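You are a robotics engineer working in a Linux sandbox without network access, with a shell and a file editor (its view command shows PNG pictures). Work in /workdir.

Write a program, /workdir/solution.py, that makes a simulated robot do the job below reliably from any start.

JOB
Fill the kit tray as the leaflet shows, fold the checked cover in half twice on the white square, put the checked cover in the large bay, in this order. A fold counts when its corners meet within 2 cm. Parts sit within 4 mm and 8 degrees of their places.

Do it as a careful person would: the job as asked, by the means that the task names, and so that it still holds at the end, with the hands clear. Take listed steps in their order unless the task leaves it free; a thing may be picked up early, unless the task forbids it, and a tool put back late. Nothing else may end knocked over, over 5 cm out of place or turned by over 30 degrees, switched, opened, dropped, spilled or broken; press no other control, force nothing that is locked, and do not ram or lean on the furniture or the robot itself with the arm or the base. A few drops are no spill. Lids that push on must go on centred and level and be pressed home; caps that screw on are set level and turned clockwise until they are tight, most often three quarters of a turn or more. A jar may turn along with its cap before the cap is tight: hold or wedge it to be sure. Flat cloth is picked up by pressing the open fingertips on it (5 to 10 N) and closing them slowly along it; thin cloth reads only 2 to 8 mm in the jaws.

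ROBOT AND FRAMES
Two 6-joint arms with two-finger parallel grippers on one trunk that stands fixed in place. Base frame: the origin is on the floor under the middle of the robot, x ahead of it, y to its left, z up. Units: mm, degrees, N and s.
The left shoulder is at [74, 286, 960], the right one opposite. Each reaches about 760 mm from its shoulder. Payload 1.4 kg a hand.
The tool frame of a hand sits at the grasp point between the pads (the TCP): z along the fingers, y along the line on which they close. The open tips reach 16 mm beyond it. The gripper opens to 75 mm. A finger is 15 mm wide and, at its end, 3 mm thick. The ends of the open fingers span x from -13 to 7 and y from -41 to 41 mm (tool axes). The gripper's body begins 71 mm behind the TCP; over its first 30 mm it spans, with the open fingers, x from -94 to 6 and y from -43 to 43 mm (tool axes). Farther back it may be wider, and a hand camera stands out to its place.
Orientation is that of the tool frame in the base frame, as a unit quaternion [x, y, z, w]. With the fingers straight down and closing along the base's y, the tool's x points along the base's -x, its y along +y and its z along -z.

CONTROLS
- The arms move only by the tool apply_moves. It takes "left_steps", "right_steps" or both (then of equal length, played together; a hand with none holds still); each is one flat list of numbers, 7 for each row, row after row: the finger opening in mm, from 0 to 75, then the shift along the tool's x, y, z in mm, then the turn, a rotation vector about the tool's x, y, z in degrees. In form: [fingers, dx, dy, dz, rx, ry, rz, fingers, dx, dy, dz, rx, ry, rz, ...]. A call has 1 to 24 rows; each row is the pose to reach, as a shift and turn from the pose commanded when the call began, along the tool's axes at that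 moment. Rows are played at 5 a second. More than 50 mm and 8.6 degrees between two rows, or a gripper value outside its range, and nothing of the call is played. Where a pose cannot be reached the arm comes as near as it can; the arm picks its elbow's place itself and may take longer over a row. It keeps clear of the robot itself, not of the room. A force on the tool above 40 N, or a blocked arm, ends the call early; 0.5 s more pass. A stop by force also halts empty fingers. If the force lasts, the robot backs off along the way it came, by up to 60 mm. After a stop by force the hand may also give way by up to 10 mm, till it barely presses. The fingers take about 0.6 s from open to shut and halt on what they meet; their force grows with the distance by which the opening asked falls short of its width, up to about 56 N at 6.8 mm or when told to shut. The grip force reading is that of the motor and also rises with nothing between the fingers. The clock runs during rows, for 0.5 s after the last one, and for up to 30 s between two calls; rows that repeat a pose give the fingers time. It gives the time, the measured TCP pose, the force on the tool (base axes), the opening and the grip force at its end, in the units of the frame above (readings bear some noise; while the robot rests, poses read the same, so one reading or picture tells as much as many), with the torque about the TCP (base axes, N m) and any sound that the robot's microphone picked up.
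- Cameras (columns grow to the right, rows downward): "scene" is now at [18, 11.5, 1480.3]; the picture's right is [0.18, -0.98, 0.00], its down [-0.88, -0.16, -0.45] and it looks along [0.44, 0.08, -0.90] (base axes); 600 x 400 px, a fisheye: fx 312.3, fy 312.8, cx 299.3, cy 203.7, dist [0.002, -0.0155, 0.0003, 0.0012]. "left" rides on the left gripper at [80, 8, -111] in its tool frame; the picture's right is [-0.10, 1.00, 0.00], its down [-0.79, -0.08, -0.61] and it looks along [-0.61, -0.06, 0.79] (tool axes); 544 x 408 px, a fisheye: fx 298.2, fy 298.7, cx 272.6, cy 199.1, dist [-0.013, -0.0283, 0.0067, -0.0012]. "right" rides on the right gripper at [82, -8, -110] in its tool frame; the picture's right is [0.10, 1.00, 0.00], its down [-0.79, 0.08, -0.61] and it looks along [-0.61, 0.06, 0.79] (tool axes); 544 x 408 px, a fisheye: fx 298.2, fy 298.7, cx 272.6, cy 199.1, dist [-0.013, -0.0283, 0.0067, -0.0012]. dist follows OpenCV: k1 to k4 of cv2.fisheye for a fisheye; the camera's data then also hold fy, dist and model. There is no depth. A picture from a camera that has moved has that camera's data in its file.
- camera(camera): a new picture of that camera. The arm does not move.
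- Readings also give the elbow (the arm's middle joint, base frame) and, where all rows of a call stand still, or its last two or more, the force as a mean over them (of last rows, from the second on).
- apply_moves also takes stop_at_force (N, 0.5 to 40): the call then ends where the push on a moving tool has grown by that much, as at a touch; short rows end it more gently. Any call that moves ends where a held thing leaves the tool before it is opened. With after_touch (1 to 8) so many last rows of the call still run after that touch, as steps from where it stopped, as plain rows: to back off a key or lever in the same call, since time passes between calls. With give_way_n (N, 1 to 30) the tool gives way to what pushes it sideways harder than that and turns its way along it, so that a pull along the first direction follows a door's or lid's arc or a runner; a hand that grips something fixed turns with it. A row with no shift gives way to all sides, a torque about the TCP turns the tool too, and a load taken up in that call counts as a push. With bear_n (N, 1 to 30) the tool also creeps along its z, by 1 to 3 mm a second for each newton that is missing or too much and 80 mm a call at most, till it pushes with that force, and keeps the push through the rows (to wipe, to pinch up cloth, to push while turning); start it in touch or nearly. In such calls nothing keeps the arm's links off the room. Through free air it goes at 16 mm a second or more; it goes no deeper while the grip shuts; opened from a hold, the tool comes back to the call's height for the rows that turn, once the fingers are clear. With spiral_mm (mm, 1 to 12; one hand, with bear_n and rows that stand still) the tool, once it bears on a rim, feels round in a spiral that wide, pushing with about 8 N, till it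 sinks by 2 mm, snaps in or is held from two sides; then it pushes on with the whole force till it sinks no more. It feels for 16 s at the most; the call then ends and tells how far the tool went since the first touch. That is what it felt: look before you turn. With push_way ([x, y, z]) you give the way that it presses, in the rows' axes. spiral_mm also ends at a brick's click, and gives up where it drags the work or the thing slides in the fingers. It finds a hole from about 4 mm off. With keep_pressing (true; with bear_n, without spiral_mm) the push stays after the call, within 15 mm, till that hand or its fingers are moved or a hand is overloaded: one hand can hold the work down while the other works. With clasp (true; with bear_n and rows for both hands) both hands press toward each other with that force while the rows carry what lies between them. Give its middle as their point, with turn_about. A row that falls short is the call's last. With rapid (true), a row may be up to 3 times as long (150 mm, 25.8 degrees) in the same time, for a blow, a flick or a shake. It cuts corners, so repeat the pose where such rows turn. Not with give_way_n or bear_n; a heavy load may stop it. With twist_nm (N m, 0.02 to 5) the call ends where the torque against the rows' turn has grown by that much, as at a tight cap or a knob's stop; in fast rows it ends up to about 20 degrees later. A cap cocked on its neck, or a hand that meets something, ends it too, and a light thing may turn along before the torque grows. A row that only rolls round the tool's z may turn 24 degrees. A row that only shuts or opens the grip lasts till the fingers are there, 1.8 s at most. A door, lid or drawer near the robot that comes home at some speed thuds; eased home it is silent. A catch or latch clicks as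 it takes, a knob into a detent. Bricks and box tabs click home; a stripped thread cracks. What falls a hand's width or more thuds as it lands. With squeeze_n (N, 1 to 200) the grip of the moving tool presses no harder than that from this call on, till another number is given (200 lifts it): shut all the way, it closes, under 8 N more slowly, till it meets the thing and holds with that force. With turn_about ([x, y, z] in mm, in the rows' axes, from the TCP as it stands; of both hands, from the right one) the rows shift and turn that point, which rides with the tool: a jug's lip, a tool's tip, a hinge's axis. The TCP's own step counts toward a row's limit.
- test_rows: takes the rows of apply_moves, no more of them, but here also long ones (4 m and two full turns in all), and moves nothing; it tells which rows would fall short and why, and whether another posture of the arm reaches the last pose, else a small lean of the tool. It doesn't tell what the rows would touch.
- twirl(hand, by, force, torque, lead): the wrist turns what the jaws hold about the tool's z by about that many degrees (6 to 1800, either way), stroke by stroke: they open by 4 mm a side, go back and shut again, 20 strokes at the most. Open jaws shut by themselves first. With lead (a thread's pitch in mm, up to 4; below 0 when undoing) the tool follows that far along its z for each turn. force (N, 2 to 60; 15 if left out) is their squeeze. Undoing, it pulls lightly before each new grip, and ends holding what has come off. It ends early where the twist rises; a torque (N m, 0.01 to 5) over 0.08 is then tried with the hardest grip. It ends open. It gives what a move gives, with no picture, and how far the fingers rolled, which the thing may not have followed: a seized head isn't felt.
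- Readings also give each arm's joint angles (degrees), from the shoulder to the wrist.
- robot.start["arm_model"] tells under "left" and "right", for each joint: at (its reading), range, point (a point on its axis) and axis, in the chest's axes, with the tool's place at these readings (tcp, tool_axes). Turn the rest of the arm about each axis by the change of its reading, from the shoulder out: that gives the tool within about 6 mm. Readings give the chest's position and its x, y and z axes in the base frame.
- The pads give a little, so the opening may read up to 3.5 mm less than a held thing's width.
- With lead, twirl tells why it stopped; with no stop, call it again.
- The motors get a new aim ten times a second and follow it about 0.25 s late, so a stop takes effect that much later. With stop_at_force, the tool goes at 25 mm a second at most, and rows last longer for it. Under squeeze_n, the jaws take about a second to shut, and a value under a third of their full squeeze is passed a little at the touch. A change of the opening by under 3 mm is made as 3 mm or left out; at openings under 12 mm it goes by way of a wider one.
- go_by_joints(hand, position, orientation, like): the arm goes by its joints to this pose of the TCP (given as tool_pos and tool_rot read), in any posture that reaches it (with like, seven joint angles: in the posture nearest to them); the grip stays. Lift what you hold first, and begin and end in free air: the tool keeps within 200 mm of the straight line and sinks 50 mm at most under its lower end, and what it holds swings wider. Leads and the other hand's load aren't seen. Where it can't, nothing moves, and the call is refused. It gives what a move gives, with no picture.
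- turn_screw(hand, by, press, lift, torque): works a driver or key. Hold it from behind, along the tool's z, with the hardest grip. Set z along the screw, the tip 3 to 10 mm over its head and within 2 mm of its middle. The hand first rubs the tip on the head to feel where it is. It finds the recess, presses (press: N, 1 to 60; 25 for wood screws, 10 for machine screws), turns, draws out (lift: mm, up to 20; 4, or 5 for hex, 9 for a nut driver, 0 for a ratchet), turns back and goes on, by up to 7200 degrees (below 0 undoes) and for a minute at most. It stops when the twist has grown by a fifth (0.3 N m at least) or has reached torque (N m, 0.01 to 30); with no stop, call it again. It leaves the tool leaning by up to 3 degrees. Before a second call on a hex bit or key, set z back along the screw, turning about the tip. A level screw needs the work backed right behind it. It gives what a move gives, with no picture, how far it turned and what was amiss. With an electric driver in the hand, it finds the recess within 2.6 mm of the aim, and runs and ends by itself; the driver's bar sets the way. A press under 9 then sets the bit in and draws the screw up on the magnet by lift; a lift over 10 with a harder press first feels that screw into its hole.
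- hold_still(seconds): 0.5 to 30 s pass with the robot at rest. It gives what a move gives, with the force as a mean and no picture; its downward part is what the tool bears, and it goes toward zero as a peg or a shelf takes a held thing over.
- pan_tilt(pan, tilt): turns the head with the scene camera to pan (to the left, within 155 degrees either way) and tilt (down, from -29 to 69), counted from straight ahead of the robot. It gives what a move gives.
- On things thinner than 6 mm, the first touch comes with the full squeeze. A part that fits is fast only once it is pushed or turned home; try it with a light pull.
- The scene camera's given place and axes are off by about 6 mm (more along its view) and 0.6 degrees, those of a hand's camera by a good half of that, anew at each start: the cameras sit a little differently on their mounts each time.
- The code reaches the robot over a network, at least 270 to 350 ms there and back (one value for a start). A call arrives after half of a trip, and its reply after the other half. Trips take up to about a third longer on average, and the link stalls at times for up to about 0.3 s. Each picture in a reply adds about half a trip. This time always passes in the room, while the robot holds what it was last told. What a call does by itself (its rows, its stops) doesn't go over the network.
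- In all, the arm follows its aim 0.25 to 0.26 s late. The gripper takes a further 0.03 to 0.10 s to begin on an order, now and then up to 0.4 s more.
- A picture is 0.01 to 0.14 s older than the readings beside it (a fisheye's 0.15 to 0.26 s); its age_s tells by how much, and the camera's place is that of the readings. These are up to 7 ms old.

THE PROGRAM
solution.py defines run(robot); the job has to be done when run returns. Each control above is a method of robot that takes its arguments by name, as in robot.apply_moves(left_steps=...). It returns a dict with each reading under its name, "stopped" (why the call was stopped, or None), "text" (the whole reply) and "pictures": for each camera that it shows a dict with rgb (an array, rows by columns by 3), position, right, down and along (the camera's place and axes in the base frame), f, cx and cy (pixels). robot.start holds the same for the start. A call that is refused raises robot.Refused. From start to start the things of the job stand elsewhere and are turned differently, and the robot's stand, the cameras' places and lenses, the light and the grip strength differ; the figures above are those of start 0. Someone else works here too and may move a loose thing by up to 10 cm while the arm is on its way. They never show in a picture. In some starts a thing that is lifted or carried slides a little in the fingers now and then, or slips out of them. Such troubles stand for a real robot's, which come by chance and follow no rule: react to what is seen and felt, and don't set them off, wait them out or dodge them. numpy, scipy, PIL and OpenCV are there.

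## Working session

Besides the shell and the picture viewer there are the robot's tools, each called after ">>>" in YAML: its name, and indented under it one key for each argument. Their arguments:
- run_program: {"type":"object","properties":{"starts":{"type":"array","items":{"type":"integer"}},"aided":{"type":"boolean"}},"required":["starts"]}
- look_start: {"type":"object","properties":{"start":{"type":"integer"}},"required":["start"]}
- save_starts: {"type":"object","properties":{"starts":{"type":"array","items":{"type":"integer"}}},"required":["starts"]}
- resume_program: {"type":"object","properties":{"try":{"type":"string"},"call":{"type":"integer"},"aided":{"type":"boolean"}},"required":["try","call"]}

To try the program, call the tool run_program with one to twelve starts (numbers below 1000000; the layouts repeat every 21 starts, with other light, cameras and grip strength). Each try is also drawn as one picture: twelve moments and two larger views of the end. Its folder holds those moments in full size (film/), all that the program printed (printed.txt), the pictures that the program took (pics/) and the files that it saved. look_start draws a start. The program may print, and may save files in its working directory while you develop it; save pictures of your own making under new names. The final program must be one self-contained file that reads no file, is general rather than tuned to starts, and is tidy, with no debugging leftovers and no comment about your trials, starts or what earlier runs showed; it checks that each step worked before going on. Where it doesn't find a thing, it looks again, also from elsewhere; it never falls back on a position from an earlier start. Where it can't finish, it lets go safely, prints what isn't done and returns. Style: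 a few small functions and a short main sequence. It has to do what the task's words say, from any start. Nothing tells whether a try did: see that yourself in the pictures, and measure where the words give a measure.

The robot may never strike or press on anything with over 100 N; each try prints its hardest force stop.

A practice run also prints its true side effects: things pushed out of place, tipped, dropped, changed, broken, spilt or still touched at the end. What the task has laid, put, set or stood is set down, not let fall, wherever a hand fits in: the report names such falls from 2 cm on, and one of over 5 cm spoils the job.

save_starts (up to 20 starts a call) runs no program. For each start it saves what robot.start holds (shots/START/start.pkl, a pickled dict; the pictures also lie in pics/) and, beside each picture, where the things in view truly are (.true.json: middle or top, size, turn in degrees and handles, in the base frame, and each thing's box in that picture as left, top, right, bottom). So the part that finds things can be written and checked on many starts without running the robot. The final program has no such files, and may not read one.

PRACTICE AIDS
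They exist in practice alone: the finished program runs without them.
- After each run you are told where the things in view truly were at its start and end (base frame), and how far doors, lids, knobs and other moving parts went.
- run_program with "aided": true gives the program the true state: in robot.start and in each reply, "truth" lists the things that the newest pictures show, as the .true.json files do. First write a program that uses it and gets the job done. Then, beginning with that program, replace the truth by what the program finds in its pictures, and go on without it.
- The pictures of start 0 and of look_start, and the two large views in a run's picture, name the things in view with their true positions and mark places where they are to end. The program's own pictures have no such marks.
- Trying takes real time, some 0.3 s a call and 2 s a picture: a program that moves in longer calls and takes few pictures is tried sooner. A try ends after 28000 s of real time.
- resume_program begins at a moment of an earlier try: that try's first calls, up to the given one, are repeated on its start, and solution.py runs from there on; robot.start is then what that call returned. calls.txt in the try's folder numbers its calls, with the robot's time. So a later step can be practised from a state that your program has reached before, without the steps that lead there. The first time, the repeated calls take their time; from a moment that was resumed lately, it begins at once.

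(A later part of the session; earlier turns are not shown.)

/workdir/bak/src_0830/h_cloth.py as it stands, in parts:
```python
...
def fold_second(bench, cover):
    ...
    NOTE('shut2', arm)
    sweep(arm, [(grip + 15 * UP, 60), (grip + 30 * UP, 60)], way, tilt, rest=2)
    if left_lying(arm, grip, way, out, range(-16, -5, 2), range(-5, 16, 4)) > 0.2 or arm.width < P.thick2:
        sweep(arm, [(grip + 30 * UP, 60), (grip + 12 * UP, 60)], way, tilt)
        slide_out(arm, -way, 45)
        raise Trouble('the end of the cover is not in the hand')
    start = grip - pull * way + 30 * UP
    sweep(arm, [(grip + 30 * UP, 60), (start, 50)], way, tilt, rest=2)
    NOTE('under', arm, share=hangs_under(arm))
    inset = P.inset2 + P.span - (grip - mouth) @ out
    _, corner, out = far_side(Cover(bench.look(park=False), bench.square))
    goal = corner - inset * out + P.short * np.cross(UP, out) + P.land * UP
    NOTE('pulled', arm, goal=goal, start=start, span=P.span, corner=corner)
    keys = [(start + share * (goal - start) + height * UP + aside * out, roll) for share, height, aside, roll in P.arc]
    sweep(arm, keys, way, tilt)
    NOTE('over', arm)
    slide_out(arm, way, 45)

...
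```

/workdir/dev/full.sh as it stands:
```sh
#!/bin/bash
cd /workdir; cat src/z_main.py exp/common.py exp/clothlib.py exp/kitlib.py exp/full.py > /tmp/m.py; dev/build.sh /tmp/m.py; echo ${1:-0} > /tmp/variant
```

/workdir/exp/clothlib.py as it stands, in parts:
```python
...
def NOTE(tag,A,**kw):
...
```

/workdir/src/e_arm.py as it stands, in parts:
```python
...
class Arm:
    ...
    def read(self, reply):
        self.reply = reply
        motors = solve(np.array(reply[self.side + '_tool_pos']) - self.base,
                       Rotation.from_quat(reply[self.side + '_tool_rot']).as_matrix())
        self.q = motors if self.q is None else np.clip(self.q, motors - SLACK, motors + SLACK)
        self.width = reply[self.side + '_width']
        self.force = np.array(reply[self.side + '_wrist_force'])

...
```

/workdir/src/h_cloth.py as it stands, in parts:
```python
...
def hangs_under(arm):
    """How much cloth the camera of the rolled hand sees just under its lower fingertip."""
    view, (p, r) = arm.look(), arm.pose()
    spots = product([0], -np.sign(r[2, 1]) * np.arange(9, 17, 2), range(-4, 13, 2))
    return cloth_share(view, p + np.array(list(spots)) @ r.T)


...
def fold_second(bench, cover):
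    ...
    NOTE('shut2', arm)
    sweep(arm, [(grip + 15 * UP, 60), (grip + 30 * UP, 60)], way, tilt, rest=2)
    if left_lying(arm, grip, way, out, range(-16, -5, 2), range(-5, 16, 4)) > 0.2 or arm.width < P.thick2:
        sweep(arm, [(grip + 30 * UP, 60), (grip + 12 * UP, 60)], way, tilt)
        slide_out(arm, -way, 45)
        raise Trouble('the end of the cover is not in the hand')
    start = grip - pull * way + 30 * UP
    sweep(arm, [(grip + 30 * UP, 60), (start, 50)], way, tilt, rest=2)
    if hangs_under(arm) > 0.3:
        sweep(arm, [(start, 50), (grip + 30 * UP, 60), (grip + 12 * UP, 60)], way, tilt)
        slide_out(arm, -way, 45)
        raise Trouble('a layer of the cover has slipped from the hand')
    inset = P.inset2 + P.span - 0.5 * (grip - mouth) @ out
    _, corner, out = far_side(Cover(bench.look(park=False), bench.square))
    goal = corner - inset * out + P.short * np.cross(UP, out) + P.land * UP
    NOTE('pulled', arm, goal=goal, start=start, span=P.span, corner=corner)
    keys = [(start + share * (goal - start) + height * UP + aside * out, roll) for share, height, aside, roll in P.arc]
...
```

>>> run_program:
  starts: [63,64,65,66,67,69,70,75,76,77,78,79]

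```text
start 63: the program ran to its end; ended at 1079 s after 479 calls; force stops 0; side effects: none; picture: runs/165_start63/film.png
truly, at the start (base frame, mm): thread spool middle [560.0, -173.0, 768.0], turned -54.0 degrees; thread spool middle [661.0, -327.0, 768.0], turned 97.0 degrees; braid reel middle [413.0, -484.0, 760.0], turned 20.0 degrees; needle tube middle [553.0, -472.0, 769.0], turned 164.0 degrees; button tin middle [705.0, -253.0, 760.0], turned 84.0 degrees; pincushion middle [580.0, -78.0, 763.0], turned 54.0 degrees; checked cover middle [456.0, 142.0, 741.0], its own corners [[339.0, 331.0, 741.0], [270.0, 37.0, 742.0], [564.0, -39.0, 741.0], [633.0, 256.0, 741.0]], 100% lying open; white square top [435.0, 140.0, 740.0], turned -90.0 degrees; large bay top [375.0, -290.0, 745.0], turned -90.0 degrees; kit tray middle [375.0, -225.0, 758.0], turned -90.0 degrees
truly, at the end (base frame, mm): thread spool middle [439.0, -159.0, 773.0], turned -54.0 degrees; thread spool middle [439.0, -97.0, 773.0], turned 131.0 degrees; braid reel middle [376.0, -97.0, 765.0], turned 130.0 degrees; needle tube middle [376.0, -159.0, 774.0], turned -146.0 degrees; button tin middle [312.0, -96.0, 765.0], turned -91.0 degrees; pincushion middle [311.0, -160.0, 767.0], turned 74.0 degrees; checked cover middle [376.0, -295.0, 751.0], its own corners [[437.0, -367.0, 751.0], [444.0, -374.0, 746.0], [434.0, -378.0, 747.0], [436.0, -374.0, 749.0]], 26% lying open; white square top [435.0, 140.0, 740.0], turned -90.0 degrees; large bay top [375.0, -290.0, 745.0], turned -90.0 degrees; fabric roll middle [380.0, 905.0, 775.0], turned -90.0 degrees; fabric roll middle [455.0, 905.0, 775.0], turned -90.0 degrees

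start 64: the program ran to its end; ended at 1367 s after 602 calls; force stops 0; side effects: none; picture: runs/165_start64/film.png
truly, at the start (base frame, mm): thread spool middle [525.0, -154.0, 768.0], turned -146.0 degrees; thread spool middle [674.0, -300.0, 768.0], turned -95.0 degrees; braid reel middle [589.0, -328.0, 760.0], turned -99.0 degrees; needle tube middle [514.0, -433.0, 769.0], turned -73.0 degrees; button tin middle [587.0, -66.0, 760.0], turned 68.0 degrees; pincushion middle [568.0, -243.0, 763.0], turned 92.0 degrees; checked cover middle [466.0, 197.0, 741.0], its own corners [[303.0, 347.0, 741.0], [316.0, 45.0, 742.0], [620.0, 53.0, 741.0], [606.0, 355.0, 741.0]], 100% lying open; white square top [435.0, 190.0, 740.0], turned -90.0 degrees; large bay top [375.0, -240.0, 745.0], turned -90.0 degrees; kit tray middle [375.0, -175.0, 758.0], turned -90.0 degrees
truly, at the end (base frame, mm): thread spool middle [439.0, -109.0, 773.0], turned -156.0 degrees; thread spool middle [438.0, -48.0, 773.0], turned -65.0 degrees; braid reel middle [375.0, -48.0, 765.0], turned -19.0 degrees; needle tube middle [373.0, -109.0, 774.0], turned -23.0 degrees; button tin middle [311.0, -46.0, 765.0], turned -91.0 degrees; pincushion middle [310.0, -109.0, 767.0], turned 132.0 degrees; checked cover middle [377.0, -242.0, 753.0], its own corners [[441.0, -311.0, 751.0], [446.0, -317.0, 746.0], [442.0, -321.0, 747.0], [444.0, -313.0, 749.0]], 25% lying open; white square top [435.0, 190.0, 740.0], turned -90.0 degrees; large bay top [373.0, -240.0, 745.0], turned -90.0 degrees; fabric roll middle [380.0, 955.0, 775.0], turned -90.0 degrees
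Looking again: the hand does not get round the pink spool.

start 65: the program ran to its end; ended at 1175 s after 522 calls; force stops 0; side effects: none; picture: runs/165_start65/film.png
truly, at the start (base frame, mm): thread spool middle [500.0, -15.0, 768.0], turned 65.0 degrees; thread spool middle [560.0, -70.0, 768.0], turned -77.0 degrees; braid reel middle [584.0, 31.0, 760.0], turned 19.0 degrees; needle tube middle [577.0, 160.0, 769.0], turned 54.0 degrees; button tin middle [470.0, 76.0, 760.0], turned 22.0 degrees; pincushion middle [583.0, -137.0, 763.0], turned 15.0 degrees; checked cover middle [362.0, 318.0, 741.0], its own corners [[232.0, 498.0, 741.0], [184.0, 200.0, 742.0], [483.0, 145.0, 741.0], [531.0, 444.0, 741.0]], 100% lying open; white square top [385.0, 290.0, 740.0], turned -90.0 degrees; large bay top [325.0, -140.0, 745.0], turned -90.0 degrees; kit tray middle [325.0, -75.0, 758.0], turned -90.0 degrees; leaflet middle [738.0, 162.0, 873.0], turned -89.0 degrees
truly, at the end (base frame, mm): thread spool middle [389.0, -9.0, 773.0], turned 85.0 degrees; thread spool middle [390.0, 53.0, 773.0], turned -42.0 degrees; braid reel middle [326.0, 53.0, 765.0], turned -11.0 degrees; needle tube middle [325.0, -8.0, 774.0], turned 14.0 degrees; button tin middle [261.0, 52.0, 765.0], turned -91.0 degrees; pincushion middle [261.0, -9.0, 767.0], turned 55.0 degrees; checked cover middle [322.0, -138.0, 751.0], its own corners [[387.0, -206.0, 753.0], [381.0, -223.0, 746.0], [382.0, -224.0, 748.0], [373.0, -195.0, 749.0]], 27% lying open; white square top [385.0, 290.0, 740.0], turned -90.0 degrees; large bay top [325.0, -140.0, 745.0], turned -90.0 degrees

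start 66: the program ran to its end; ended at 1044 s after 446 calls; force stops 0; side effects: none; picture: runs/165_start66/film.png
truly, at the start (base frame, mm): thread spool middle [481.0, -314.0, 768.0], turned 117.0 degrees; thread spool middle [351.0, -341.0, 768.0], turned -93.0 degrees; braid reel middle [497.0, -222.0, 760.0], turned -147.0 degrees; needle tube middle [494.0, 17.0, 769.0], turned -82.0 degrees; button tin middle [566.0, -44.0, 760.0], turned 125.0 degrees; pincushion middle [588.0, -196.0, 763.0], turned -35.0 degrees; checked cover middle [403.0, 288.0, 741.0], its own corners [[196.0, 367.0, 741.0], [320.0, 92.0, 742.0], [599.0, 211.0, 741.0], [475.0, 487.0, 741.0]], 100% lying open; white square top [385.0, 240.0, 740.0], turned -90.0 degrees; large bay top [325.0, -190.0, 745.0], turned -90.0 degrees; kit tray middle [325.0, -125.0, 758.0], turned -90.0 degrees; leaflet middle [727.0, 176.0, 873.0], turned -88.0 degrees
truly, at the end (base frame, mm): thread spool middle [389.0, -60.0, 773.0], turned 167.0 degrees; thread spool middle [389.0, 4.0, 773.0], turned -49.0 degrees; braid reel middle [325.0, 3.0, 765.0], turned -77.0 degrees; needle tube middle [325.0, -58.0, 774.0], turned -112.0 degrees; button tin middle [262.0, 4.0, 765.0], turned -89.0 degrees; pincushion middle [261.0, -58.0, 767.0], turned -84.0 degrees; checked cover middle [325.0, -186.0, 750.0], its own corners [[394.0, -256.0, 750.0], [393.0, -260.0, 746.0], [394.0, -262.0, 747.0], [388.0, -261.0, 749.0]], 26% lying open; white square top [385.0, 240.0, 740.0], turned -90.0 degrees; large bay top [325.0, -190.0, 745.0], turned -90.0 degrees
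Looking again: the hand does not get round the pincushion.

start 67: the program ran to its end; ended at 1420 s after 601 calls; force stops 0; side effects: none; picture: runs/165_start67/film.png
truly, at the start (base frame, mm): thread spool middle [523.0, -292.0, 768.0], turned -153.0 degrees; thread spool middle [686.0, 64.0, 768.0], turned -165.0 degrees; braid reel middle [451.0, -308.0, 760.0], turned -159.0 degrees; needle tube middle [566.0, 32.0, 769.0], turned 108.0 degrees; button tin middle [634.0, -149.0, 760.0], turned -76.0 degrees; pincushion middle [674.0, -22.0, 763.0], turned -1.0 degrees; checked cover middle [513.0, 308.0, 741.0], its own corners [[335.0, 440.0, 741.0], [380.0, 141.0, 742.0], [681.0, 181.0, 741.0], [636.0, 480.0, 741.0]], 100% lying open; white square top [485.0, 290.0, 740.0], turned -90.0 degrees; large bay top [425.0, -140.0, 745.0], turned -90.0 degrees; kit tray middle [425.0, -75.0, 758.0], turned -90.0 degrees
truly, at the end (base frame, mm): thread spool middle [477.0, -2.0, 773.0], turned -103.0 degrees; thread spool middle [474.0, 60.0, 773.0], turned -168.0 degrees; braid reel middle [411.0, 57.0, 765.0], turned -79.0 degrees; needle tube middle [414.0, -5.0, 774.0], turned 99.0 degrees; button tin middle [634.0, -149.0, 760.0], turned -76.0 degrees; pincushion middle [342.0, 51.0, 775.0], turned -9.0 degrees; checked cover middle [513.0, 308.0, 741.0], its own corners [[335.0, 440.0, 741.0], [380.0, 141.0, 742.0], [681.0, 181.0, 741.0], [636.0, 480.0, 741.0]], 100% lying open; white square top [485.0, 290.0, 740.0], turned -90.0 degrees; large bay top [420.0, -136.0, 745.0], turned -87.0 degrees
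Looking again: the hand does not get round the pincushion.
Looking again: the hand does not get round the pincushion.
Looking again: the pincushion is not in the hand.
Looking again: the fallen pincushion is out of reach.
Looking again: the fallen pincushion is out of reach.
Looking again: the fallen pincushion is out of reach.
Stopped: the fallen pincushion is out of reach. Not done: fill the tray, fold the cover, lay the cover in the bay.

start 69: the program ran to its end; ended at 1014 s after 456 calls; force stops 0; side effects: none; picture: runs/165_start69/film.png
truly, at the start (base frame, mm): thread spool middle [559.0, -211.0, 768.0], turned 42.0 degrees; thread spool middle [596.0, -299.0, 768.0], turned 110.0 degrees; braid reel middle [437.0, -420.0, 760.0], turned 155.0 degrees; needle tube middle [599.0, -129.0, 769.0], turned -178.0 degrees; button tin middle [521.0, -84.0, 760.0], turned 73.0 degrees; pincushion middle [697.0, -375.0, 763.0], turned 1.0 degrees; checked cover middle [417.0, 197.0, 741.0], its own corners [[264.0, 358.0, 741.0], [257.0, 56.0, 742.0], [560.0, 42.0, 741.0], [568.0, 345.0, 741.0]], 100% lying open; white square top [435.0, 190.0, 740.0], turned -90.0 degrees; large bay top [375.0, -240.0, 745.0], turned -90.0 degrees; kit tray middle [375.0, -175.0, 758.0], turned -90.0 degrees; leaflet middle [737.0, 124.0, 873.0], turned -95.0 degrees
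truly, at the end (base frame, mm): thread spool middle [439.0, -108.0, 773.0], turned 75.0 degrees; thread spool middle [439.0, -46.0, 773.0], turned 147.0 degrees; braid reel middle [375.0, -47.0, 765.0], turned -115.0 degrees; needle tube middle [374.0, -109.0, 774.0], turned -174.0 degrees; button tin middle [312.0, -46.0, 765.0], turned -90.0 degrees; pincushion middle [310.0, -110.0, 767.0], turned 60.0 degrees; checked cover middle [379.0, -247.0, 754.0], its own corners [[439.0, -319.0, 750.0], [448.0, -322.0, 746.0], [432.0, -329.0, 748.0], [438.0, -323.0, 748.0]], 23% lying open; white square top [435.0, 190.0, 740.0], turned -90.0 degrees; large bay top [375.0, -240.0, 745.0], turned -90.0 degrees

start 70: the program ran to its end; ended at 984 s after 422 calls; force stops 0; side effects: none; picture: runs/165_start70/film.png
truly, at the start (base frame, mm): thread spool middle [545.0, -240.0, 768.0], turned 30.0 degrees; thread spool middle [466.0, -67.0, 768.0], turned -92.0 degrees; braid reel middle [522.0, -318.0, 760.0], turned -162.0 degrees; needle tube middle [520.0, -160.0, 769.0], turned -40.0 degrees; button tin middle [519.0, 18.0, 760.0], turned -72.0 degrees; pincushion middle [534.0, -73.0, 763.0], turned 84.0 degrees; checked cover middle [419.0, 254.0, 741.0], its own corners [[271.0, 419.0, 741.0], [255.0, 118.0, 742.0], [557.0, 95.0, 741.0], [574.0, 397.0, 741.0]], 100% lying open; white square top [385.0, 240.0, 740.0], turned -90.0 degrees; large bay top [325.0, -190.0, 745.0], turned -90.0 degrees; kit tray middle [325.0, -125.0, 758.0], turned -90.0 degrees; leaflet middle [742.0, 52.0, 873.0], turned -91.0 degrees
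truly, at the end (base frame, mm): thread spool middle [390.0, -59.0, 773.0], turned 60.0 degrees; thread spool middle [388.0, 3.0, 773.0], turned -63.0 degrees; braid reel middle [325.0, 3.0, 765.0], turned -52.0 degrees; needle tube middle [324.0, -59.0, 774.0], turned -10.0 degrees; button tin middle [261.0, 2.0, 765.0], turned -90.0 degrees; pincushion middle [261.0, -59.0, 767.0], turned 114.0 degrees; checked cover middle [322.0, -190.0, 751.0], its own corners [[378.0, -275.0, 749.0], [387.0, -262.0, 746.0], [385.0, -267.0, 746.0], [382.0, -272.0, 748.0]], 26% lying open; white square top [385.0, 240.0, 740.0], turned -90.0 degrees; large bay top [325.0, -190.0, 745.0], turned -90.0 degrees

start 75: the program ran to its end; ended at 1030 s after 457 calls; force stops 0; side effects: none; picture: runs/165_start75/film.png
truly, at the start (base frame, mm): thread spool middle [482.0, -73.0, 768.0], turned -90.0 degrees; thread spool middle [503.0, -225.0, 768.0], turned 7.0 degrees; braid reel middle [632.0, -142.0, 760.0], turned -75.0 degrees; needle tube middle [544.0, -22.0, 769.0], turned -77.0 degrees; button tin middle [561.0, 100.0, 760.0], turned -158.0 degrees; pincushion middle [397.0, -339.0, 763.0], turned 174.0 degrees; checked cover middle [375.0, 312.0, 741.0], its own corners [[264.0, 503.0, 741.0], [188.0, 211.0, 742.0], [480.0, 128.0, 741.0], [556.0, 421.0, 741.0]], 100% lying open; white square top [385.0, 290.0, 740.0], turned -90.0 degrees; large bay top [325.0, -140.0, 745.0], turned -90.0 degrees; kit tray middle [325.0, -75.0, 758.0], turned -90.0 degrees; leaflet middle [739.0, 141.0, 873.0], turned -89.0 degrees
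truly, at the end (base frame, mm): thread spool middle [389.0, -9.0, 773.0], turned -70.0 degrees; thread spool middle [389.0, 53.0, 773.0], turned 47.0 degrees; braid reel middle [325.0, 53.0, 765.0], turned -40.0 degrees; needle tube middle [324.0, -10.0, 774.0], turned -57.0 degrees; button tin middle [262.0, 52.0, 765.0], turned -92.0 degrees; pincushion middle [260.0, -10.0, 767.0], turned -93.0 degrees; checked cover middle [317.0, -145.0, 753.0], its own corners [[377.0, -219.0, 750.0], [385.0, -215.0, 746.0], [374.0, -223.0, 747.0], [381.0, -222.0, 748.0]], 26% lying open; white square top [385.0, 290.0, 740.0], turned -90.0 degrees; large bay top [325.0, -140.0, 745.0], turned -90.0 degrees

start 76: the program ran to its end; ended at 987 s after 428 calls; force stops 0; side effects: none; picture: runs/165_start76/film.png
truly, at the start (base frame, mm): thread spool middle [576.0, -208.0, 768.0], turned 178.0 degrees; thread spool middle [577.0, -469.0, 768.0], turned 55.0 degrees; braid reel middle [551.0, -365.0, 760.0], turned -5.0 degrees; needle tube middle [566.0, -61.0, 769.0], turned 155.0 degrees; button tin middle [493.0, -71.0, 760.0], turned -162.0 degrees; pincushion middle [519.0, -291.0, 763.0], turned -70.0 degrees; checked cover middle [400.0, 197.0, 741.0], its own corners [[204.0, 300.0, 741.0], [294.0, 12.0, 742.0], [586.0, 97.0, 741.0], [495.0, 386.0, 741.0]], 100% lying open; white square top [385.0, 140.0, 740.0], turned -90.0 degrees; large bay top [325.0, -290.0, 745.0], turned -90.0 degrees; kit tray middle [325.0, -225.0, 758.0], turned -90.0 degrees
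truly, at the end (base frame, mm): thread spool middle [388.0, -159.0, 773.0], turned -173.0 degrees; thread spool middle [390.0, -97.0, 773.0], turned 105.0 degrees; braid reel middle [325.0, -98.0, 765.0], turned 87.0 degrees; needle tube middle [324.0, -159.0, 774.0], turned 155.0 degrees; button tin middle [262.0, -96.0, 765.0], turned -91.0 degrees; pincushion middle [260.0, -160.0, 767.0], turned -14.0 degrees; checked cover middle [327.0, -284.0, 751.0], its own corners [[352.0, -369.0, 759.0], [409.0, -343.0, 746.0], [410.0, -358.0, 746.0], [386.0, -368.0, 746.0]], 29% lying open; white square top [385.0, 140.0, 740.0], turned -90.0 degrees; large bay top [325.0, -290.0, 745.0], turned -90.0 degrees; fabric roll middle [330.0, 905.0, 775.0], turned -90.0 degrees; fabric roll middle [405.0, 905.0, 775.0], turned -90.0 degrees; fabric roll middle [480.0, 905.0, 775.0], turned -90.0 degrees

start 77: the program ran to its end; ended at 1054 s after 450 calls; force stops 0; side effects: none; picture: runs/165_start77/film.png
truly, at the start (base frame, mm): thread spool middle [512.0, -164.0, 768.0], turned 8.0 degrees; thread spool middle [484.0, -247.0, 768.0], turned -179.0 degrees; braid reel middle [485.0, -346.0, 760.0], turned 19.0 degrees; needle tube middle [562.0, 44.0, 769.0], turned 70.0 degrees; button tin middle [489.0, -38.0, 760.0], turned 89.0 degrees; pincushion middle [632.0, -165.0, 763.0], turned -41.0 degrees; checked cover middle [362.0, 239.0, 741.0], its own corners [[199.0, 389.0, 741.0], [212.0, 87.0, 742.0], [516.0, 95.0, 741.0], [502.0, 397.0, 741.0]], 100% lying open; white square top [385.0, 240.0, 740.0], turned -90.0 degrees; large bay top [325.0, -190.0, 745.0], turned -90.0 degrees; kit tray middle [325.0, -125.0, 758.0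], turned -90.0 degrees; leaflet middle [737.0, 99.0, 873.0], turned -93.0 degrees
truly, at the end (base frame, mm): thread spool middle [390.0, -59.0, 773.0], turned 51.0 degrees; thread spool middle [389.0, 4.0, 773.0], turned -139.0 degrees; braid reel middle [325.0, 2.0, 765.0], turned 109.0 degrees; needle tube middle [325.0, -59.0, 774.0], turned 51.0 degrees; button tin middle [262.0, 4.0, 765.0], turned -91.0 degrees; pincushion middle [261.0, -59.0, 767.0], turned -11.0 degrees; checked cover middle [322.0, -194.0, 750.0], its own corners [[387.0, -275.0, 758.0], [387.0, -272.0, 746.0], [368.0, -282.0, 746.0], [375.0, -262.0, 747.0]], 27% lying open; white square top [385.0, 240.0, 740.0], turned -90.0 degrees; large bay top [325.0, -190.0, 745.0], turned -90.0 degrees

start 78: the program ran to its end; ended at 1163 s after 525 calls; force stops 0; side effects: none; picture: runs/165_start78/film.png
truly, at the start (base frame, mm): thread spool middle [575.0, 6.0, 768.0], turned -128.0 degrees; thread spool middle [543.0, -182.0, 768.0], turned -87.0 degrees; braid reel middle [477.0, -296.0, 760.0], turned 78.0 degrees; needle tube middle [478.0, -146.0, 769.0], turned -86.0 degrees; button tin middle [474.0, 31.0, 760.0], turned 103.0 degrees; pincushion middle [560.0, -336.0, 763.0], turned -59.0 degrees; checked cover middle [420.0, 261.0, 741.0], its own corners [[296.0, 445.0, 741.0], [239.0, 148.0, 742.0], [535.0, 85.0, 741.0], [593.0, 382.0, 741.0]], 100% lying open; white square top [385.0, 240.0, 740.0], turned -90.0 degrees; large bay top [325.0, -190.0, 745.0], turned -90.0 degrees; kit tray middle [325.0, -125.0, 758.0], turned -90.0 degrees; leaflet middle [729.0, 125.0, 873.0], turned -90.0 degrees
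truly, at the end (base frame, mm): thread spool middle [389.0, -59.0, 773.0], turned -158.0 degrees; thread spool middle [389.0, 2.0, 773.0], turned -60.0 degrees; braid reel middle [325.0, 3.0, 765.0], turned 157.0 degrees; needle tube middle [325.0, -58.0, 774.0], turned -66.0 degrees; button tin middle [260.0, 2.0, 765.0], turned -88.0 degrees; pincushion middle [260.0, -60.0, 767.0], turned -19.0 degrees; checked cover middle [329.0, -193.0, 755.0], its own corners [[394.0, -263.0, 751.0], [395.0, -265.0, 746.0], [397.0, -267.0, 748.0], [394.0, -268.0, 749.0]], 26% lying open; white square top [385.0, 240.0, 740.0], turned -90.0 degrees
Looking again: the hand does not get round the pincushion.

start 79: the program ran to its end; ended at 1064 s after 487 calls; force stops 0; side effects: none; picture: runs/165_start79/film.png
truly, at the start (base frame, mm): thread spool middle [468.0, -37.0, 768.0], turned -177.0 degrees; thread spool middle [509.0, -231.0, 768.0], turned 2.0 degrees; braid reel middle [520.0, -125.0, 760.0], turned 38.0 degrees; needle tube middle [456.0, -121.0, 769.0], turned -6.0 degrees; button tin middle [607.0, -194.0, 760.0], turned -27.0 degrees; pincushion middle [562.0, -27.0, 763.0], turned -43.0 degrees; checked cover middle [371.0, 209.0, 741.0], its own corners [[185.0, 329.0, 741.0], [249.0, 34.0, 742.0], [547.0, 93.0, 741.0], [482.0, 389.0, 741.0]], 100% lying open; white square top [385.0, 190.0, 740.0], turned -90.0 degrees; large bay top [325.0, -240.0, 745.0], turned -90.0 degrees; kit tray middle [325.0, -175.0, 758.0], turned -90.0 degrees; leaflet middle [726.0, 82.0, 873.0], turned -88.0 degrees
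truly, at the end (base frame, mm): thread spool middle [389.0, -109.0, 773.0], turned 173.0 degrees; thread spool middle [389.0, -47.0, 773.0], turned 30.0 degrees; braid reel middle [326.0, -47.0, 765.0], turned 95.0 degrees; needle tube middle [324.0, -109.0, 774.0], turned 23.0 degrees; button tin middle [260.0, -48.0, 765.0], turned -89.0 degrees; pincushion middle [261.0, -110.0, 767.0], turned -14.0 degrees; checked cover middle [321.0, -239.0, 754.0], its own corners [[379.0, -322.0, 747.0], [374.0, -315.0, 746.0], [359.0, -329.0, 746.0], [377.0, -327.0, 746.0]], 26% lying open; white square top [385.0, 190.0, 740.0], turned -90.0 degrees; large bay top [325.0, -240.0, 745.0], turned -90.0 degrees; fabric roll middle [405.0, 955.0, 775.0], turned -90.0 degrees
```

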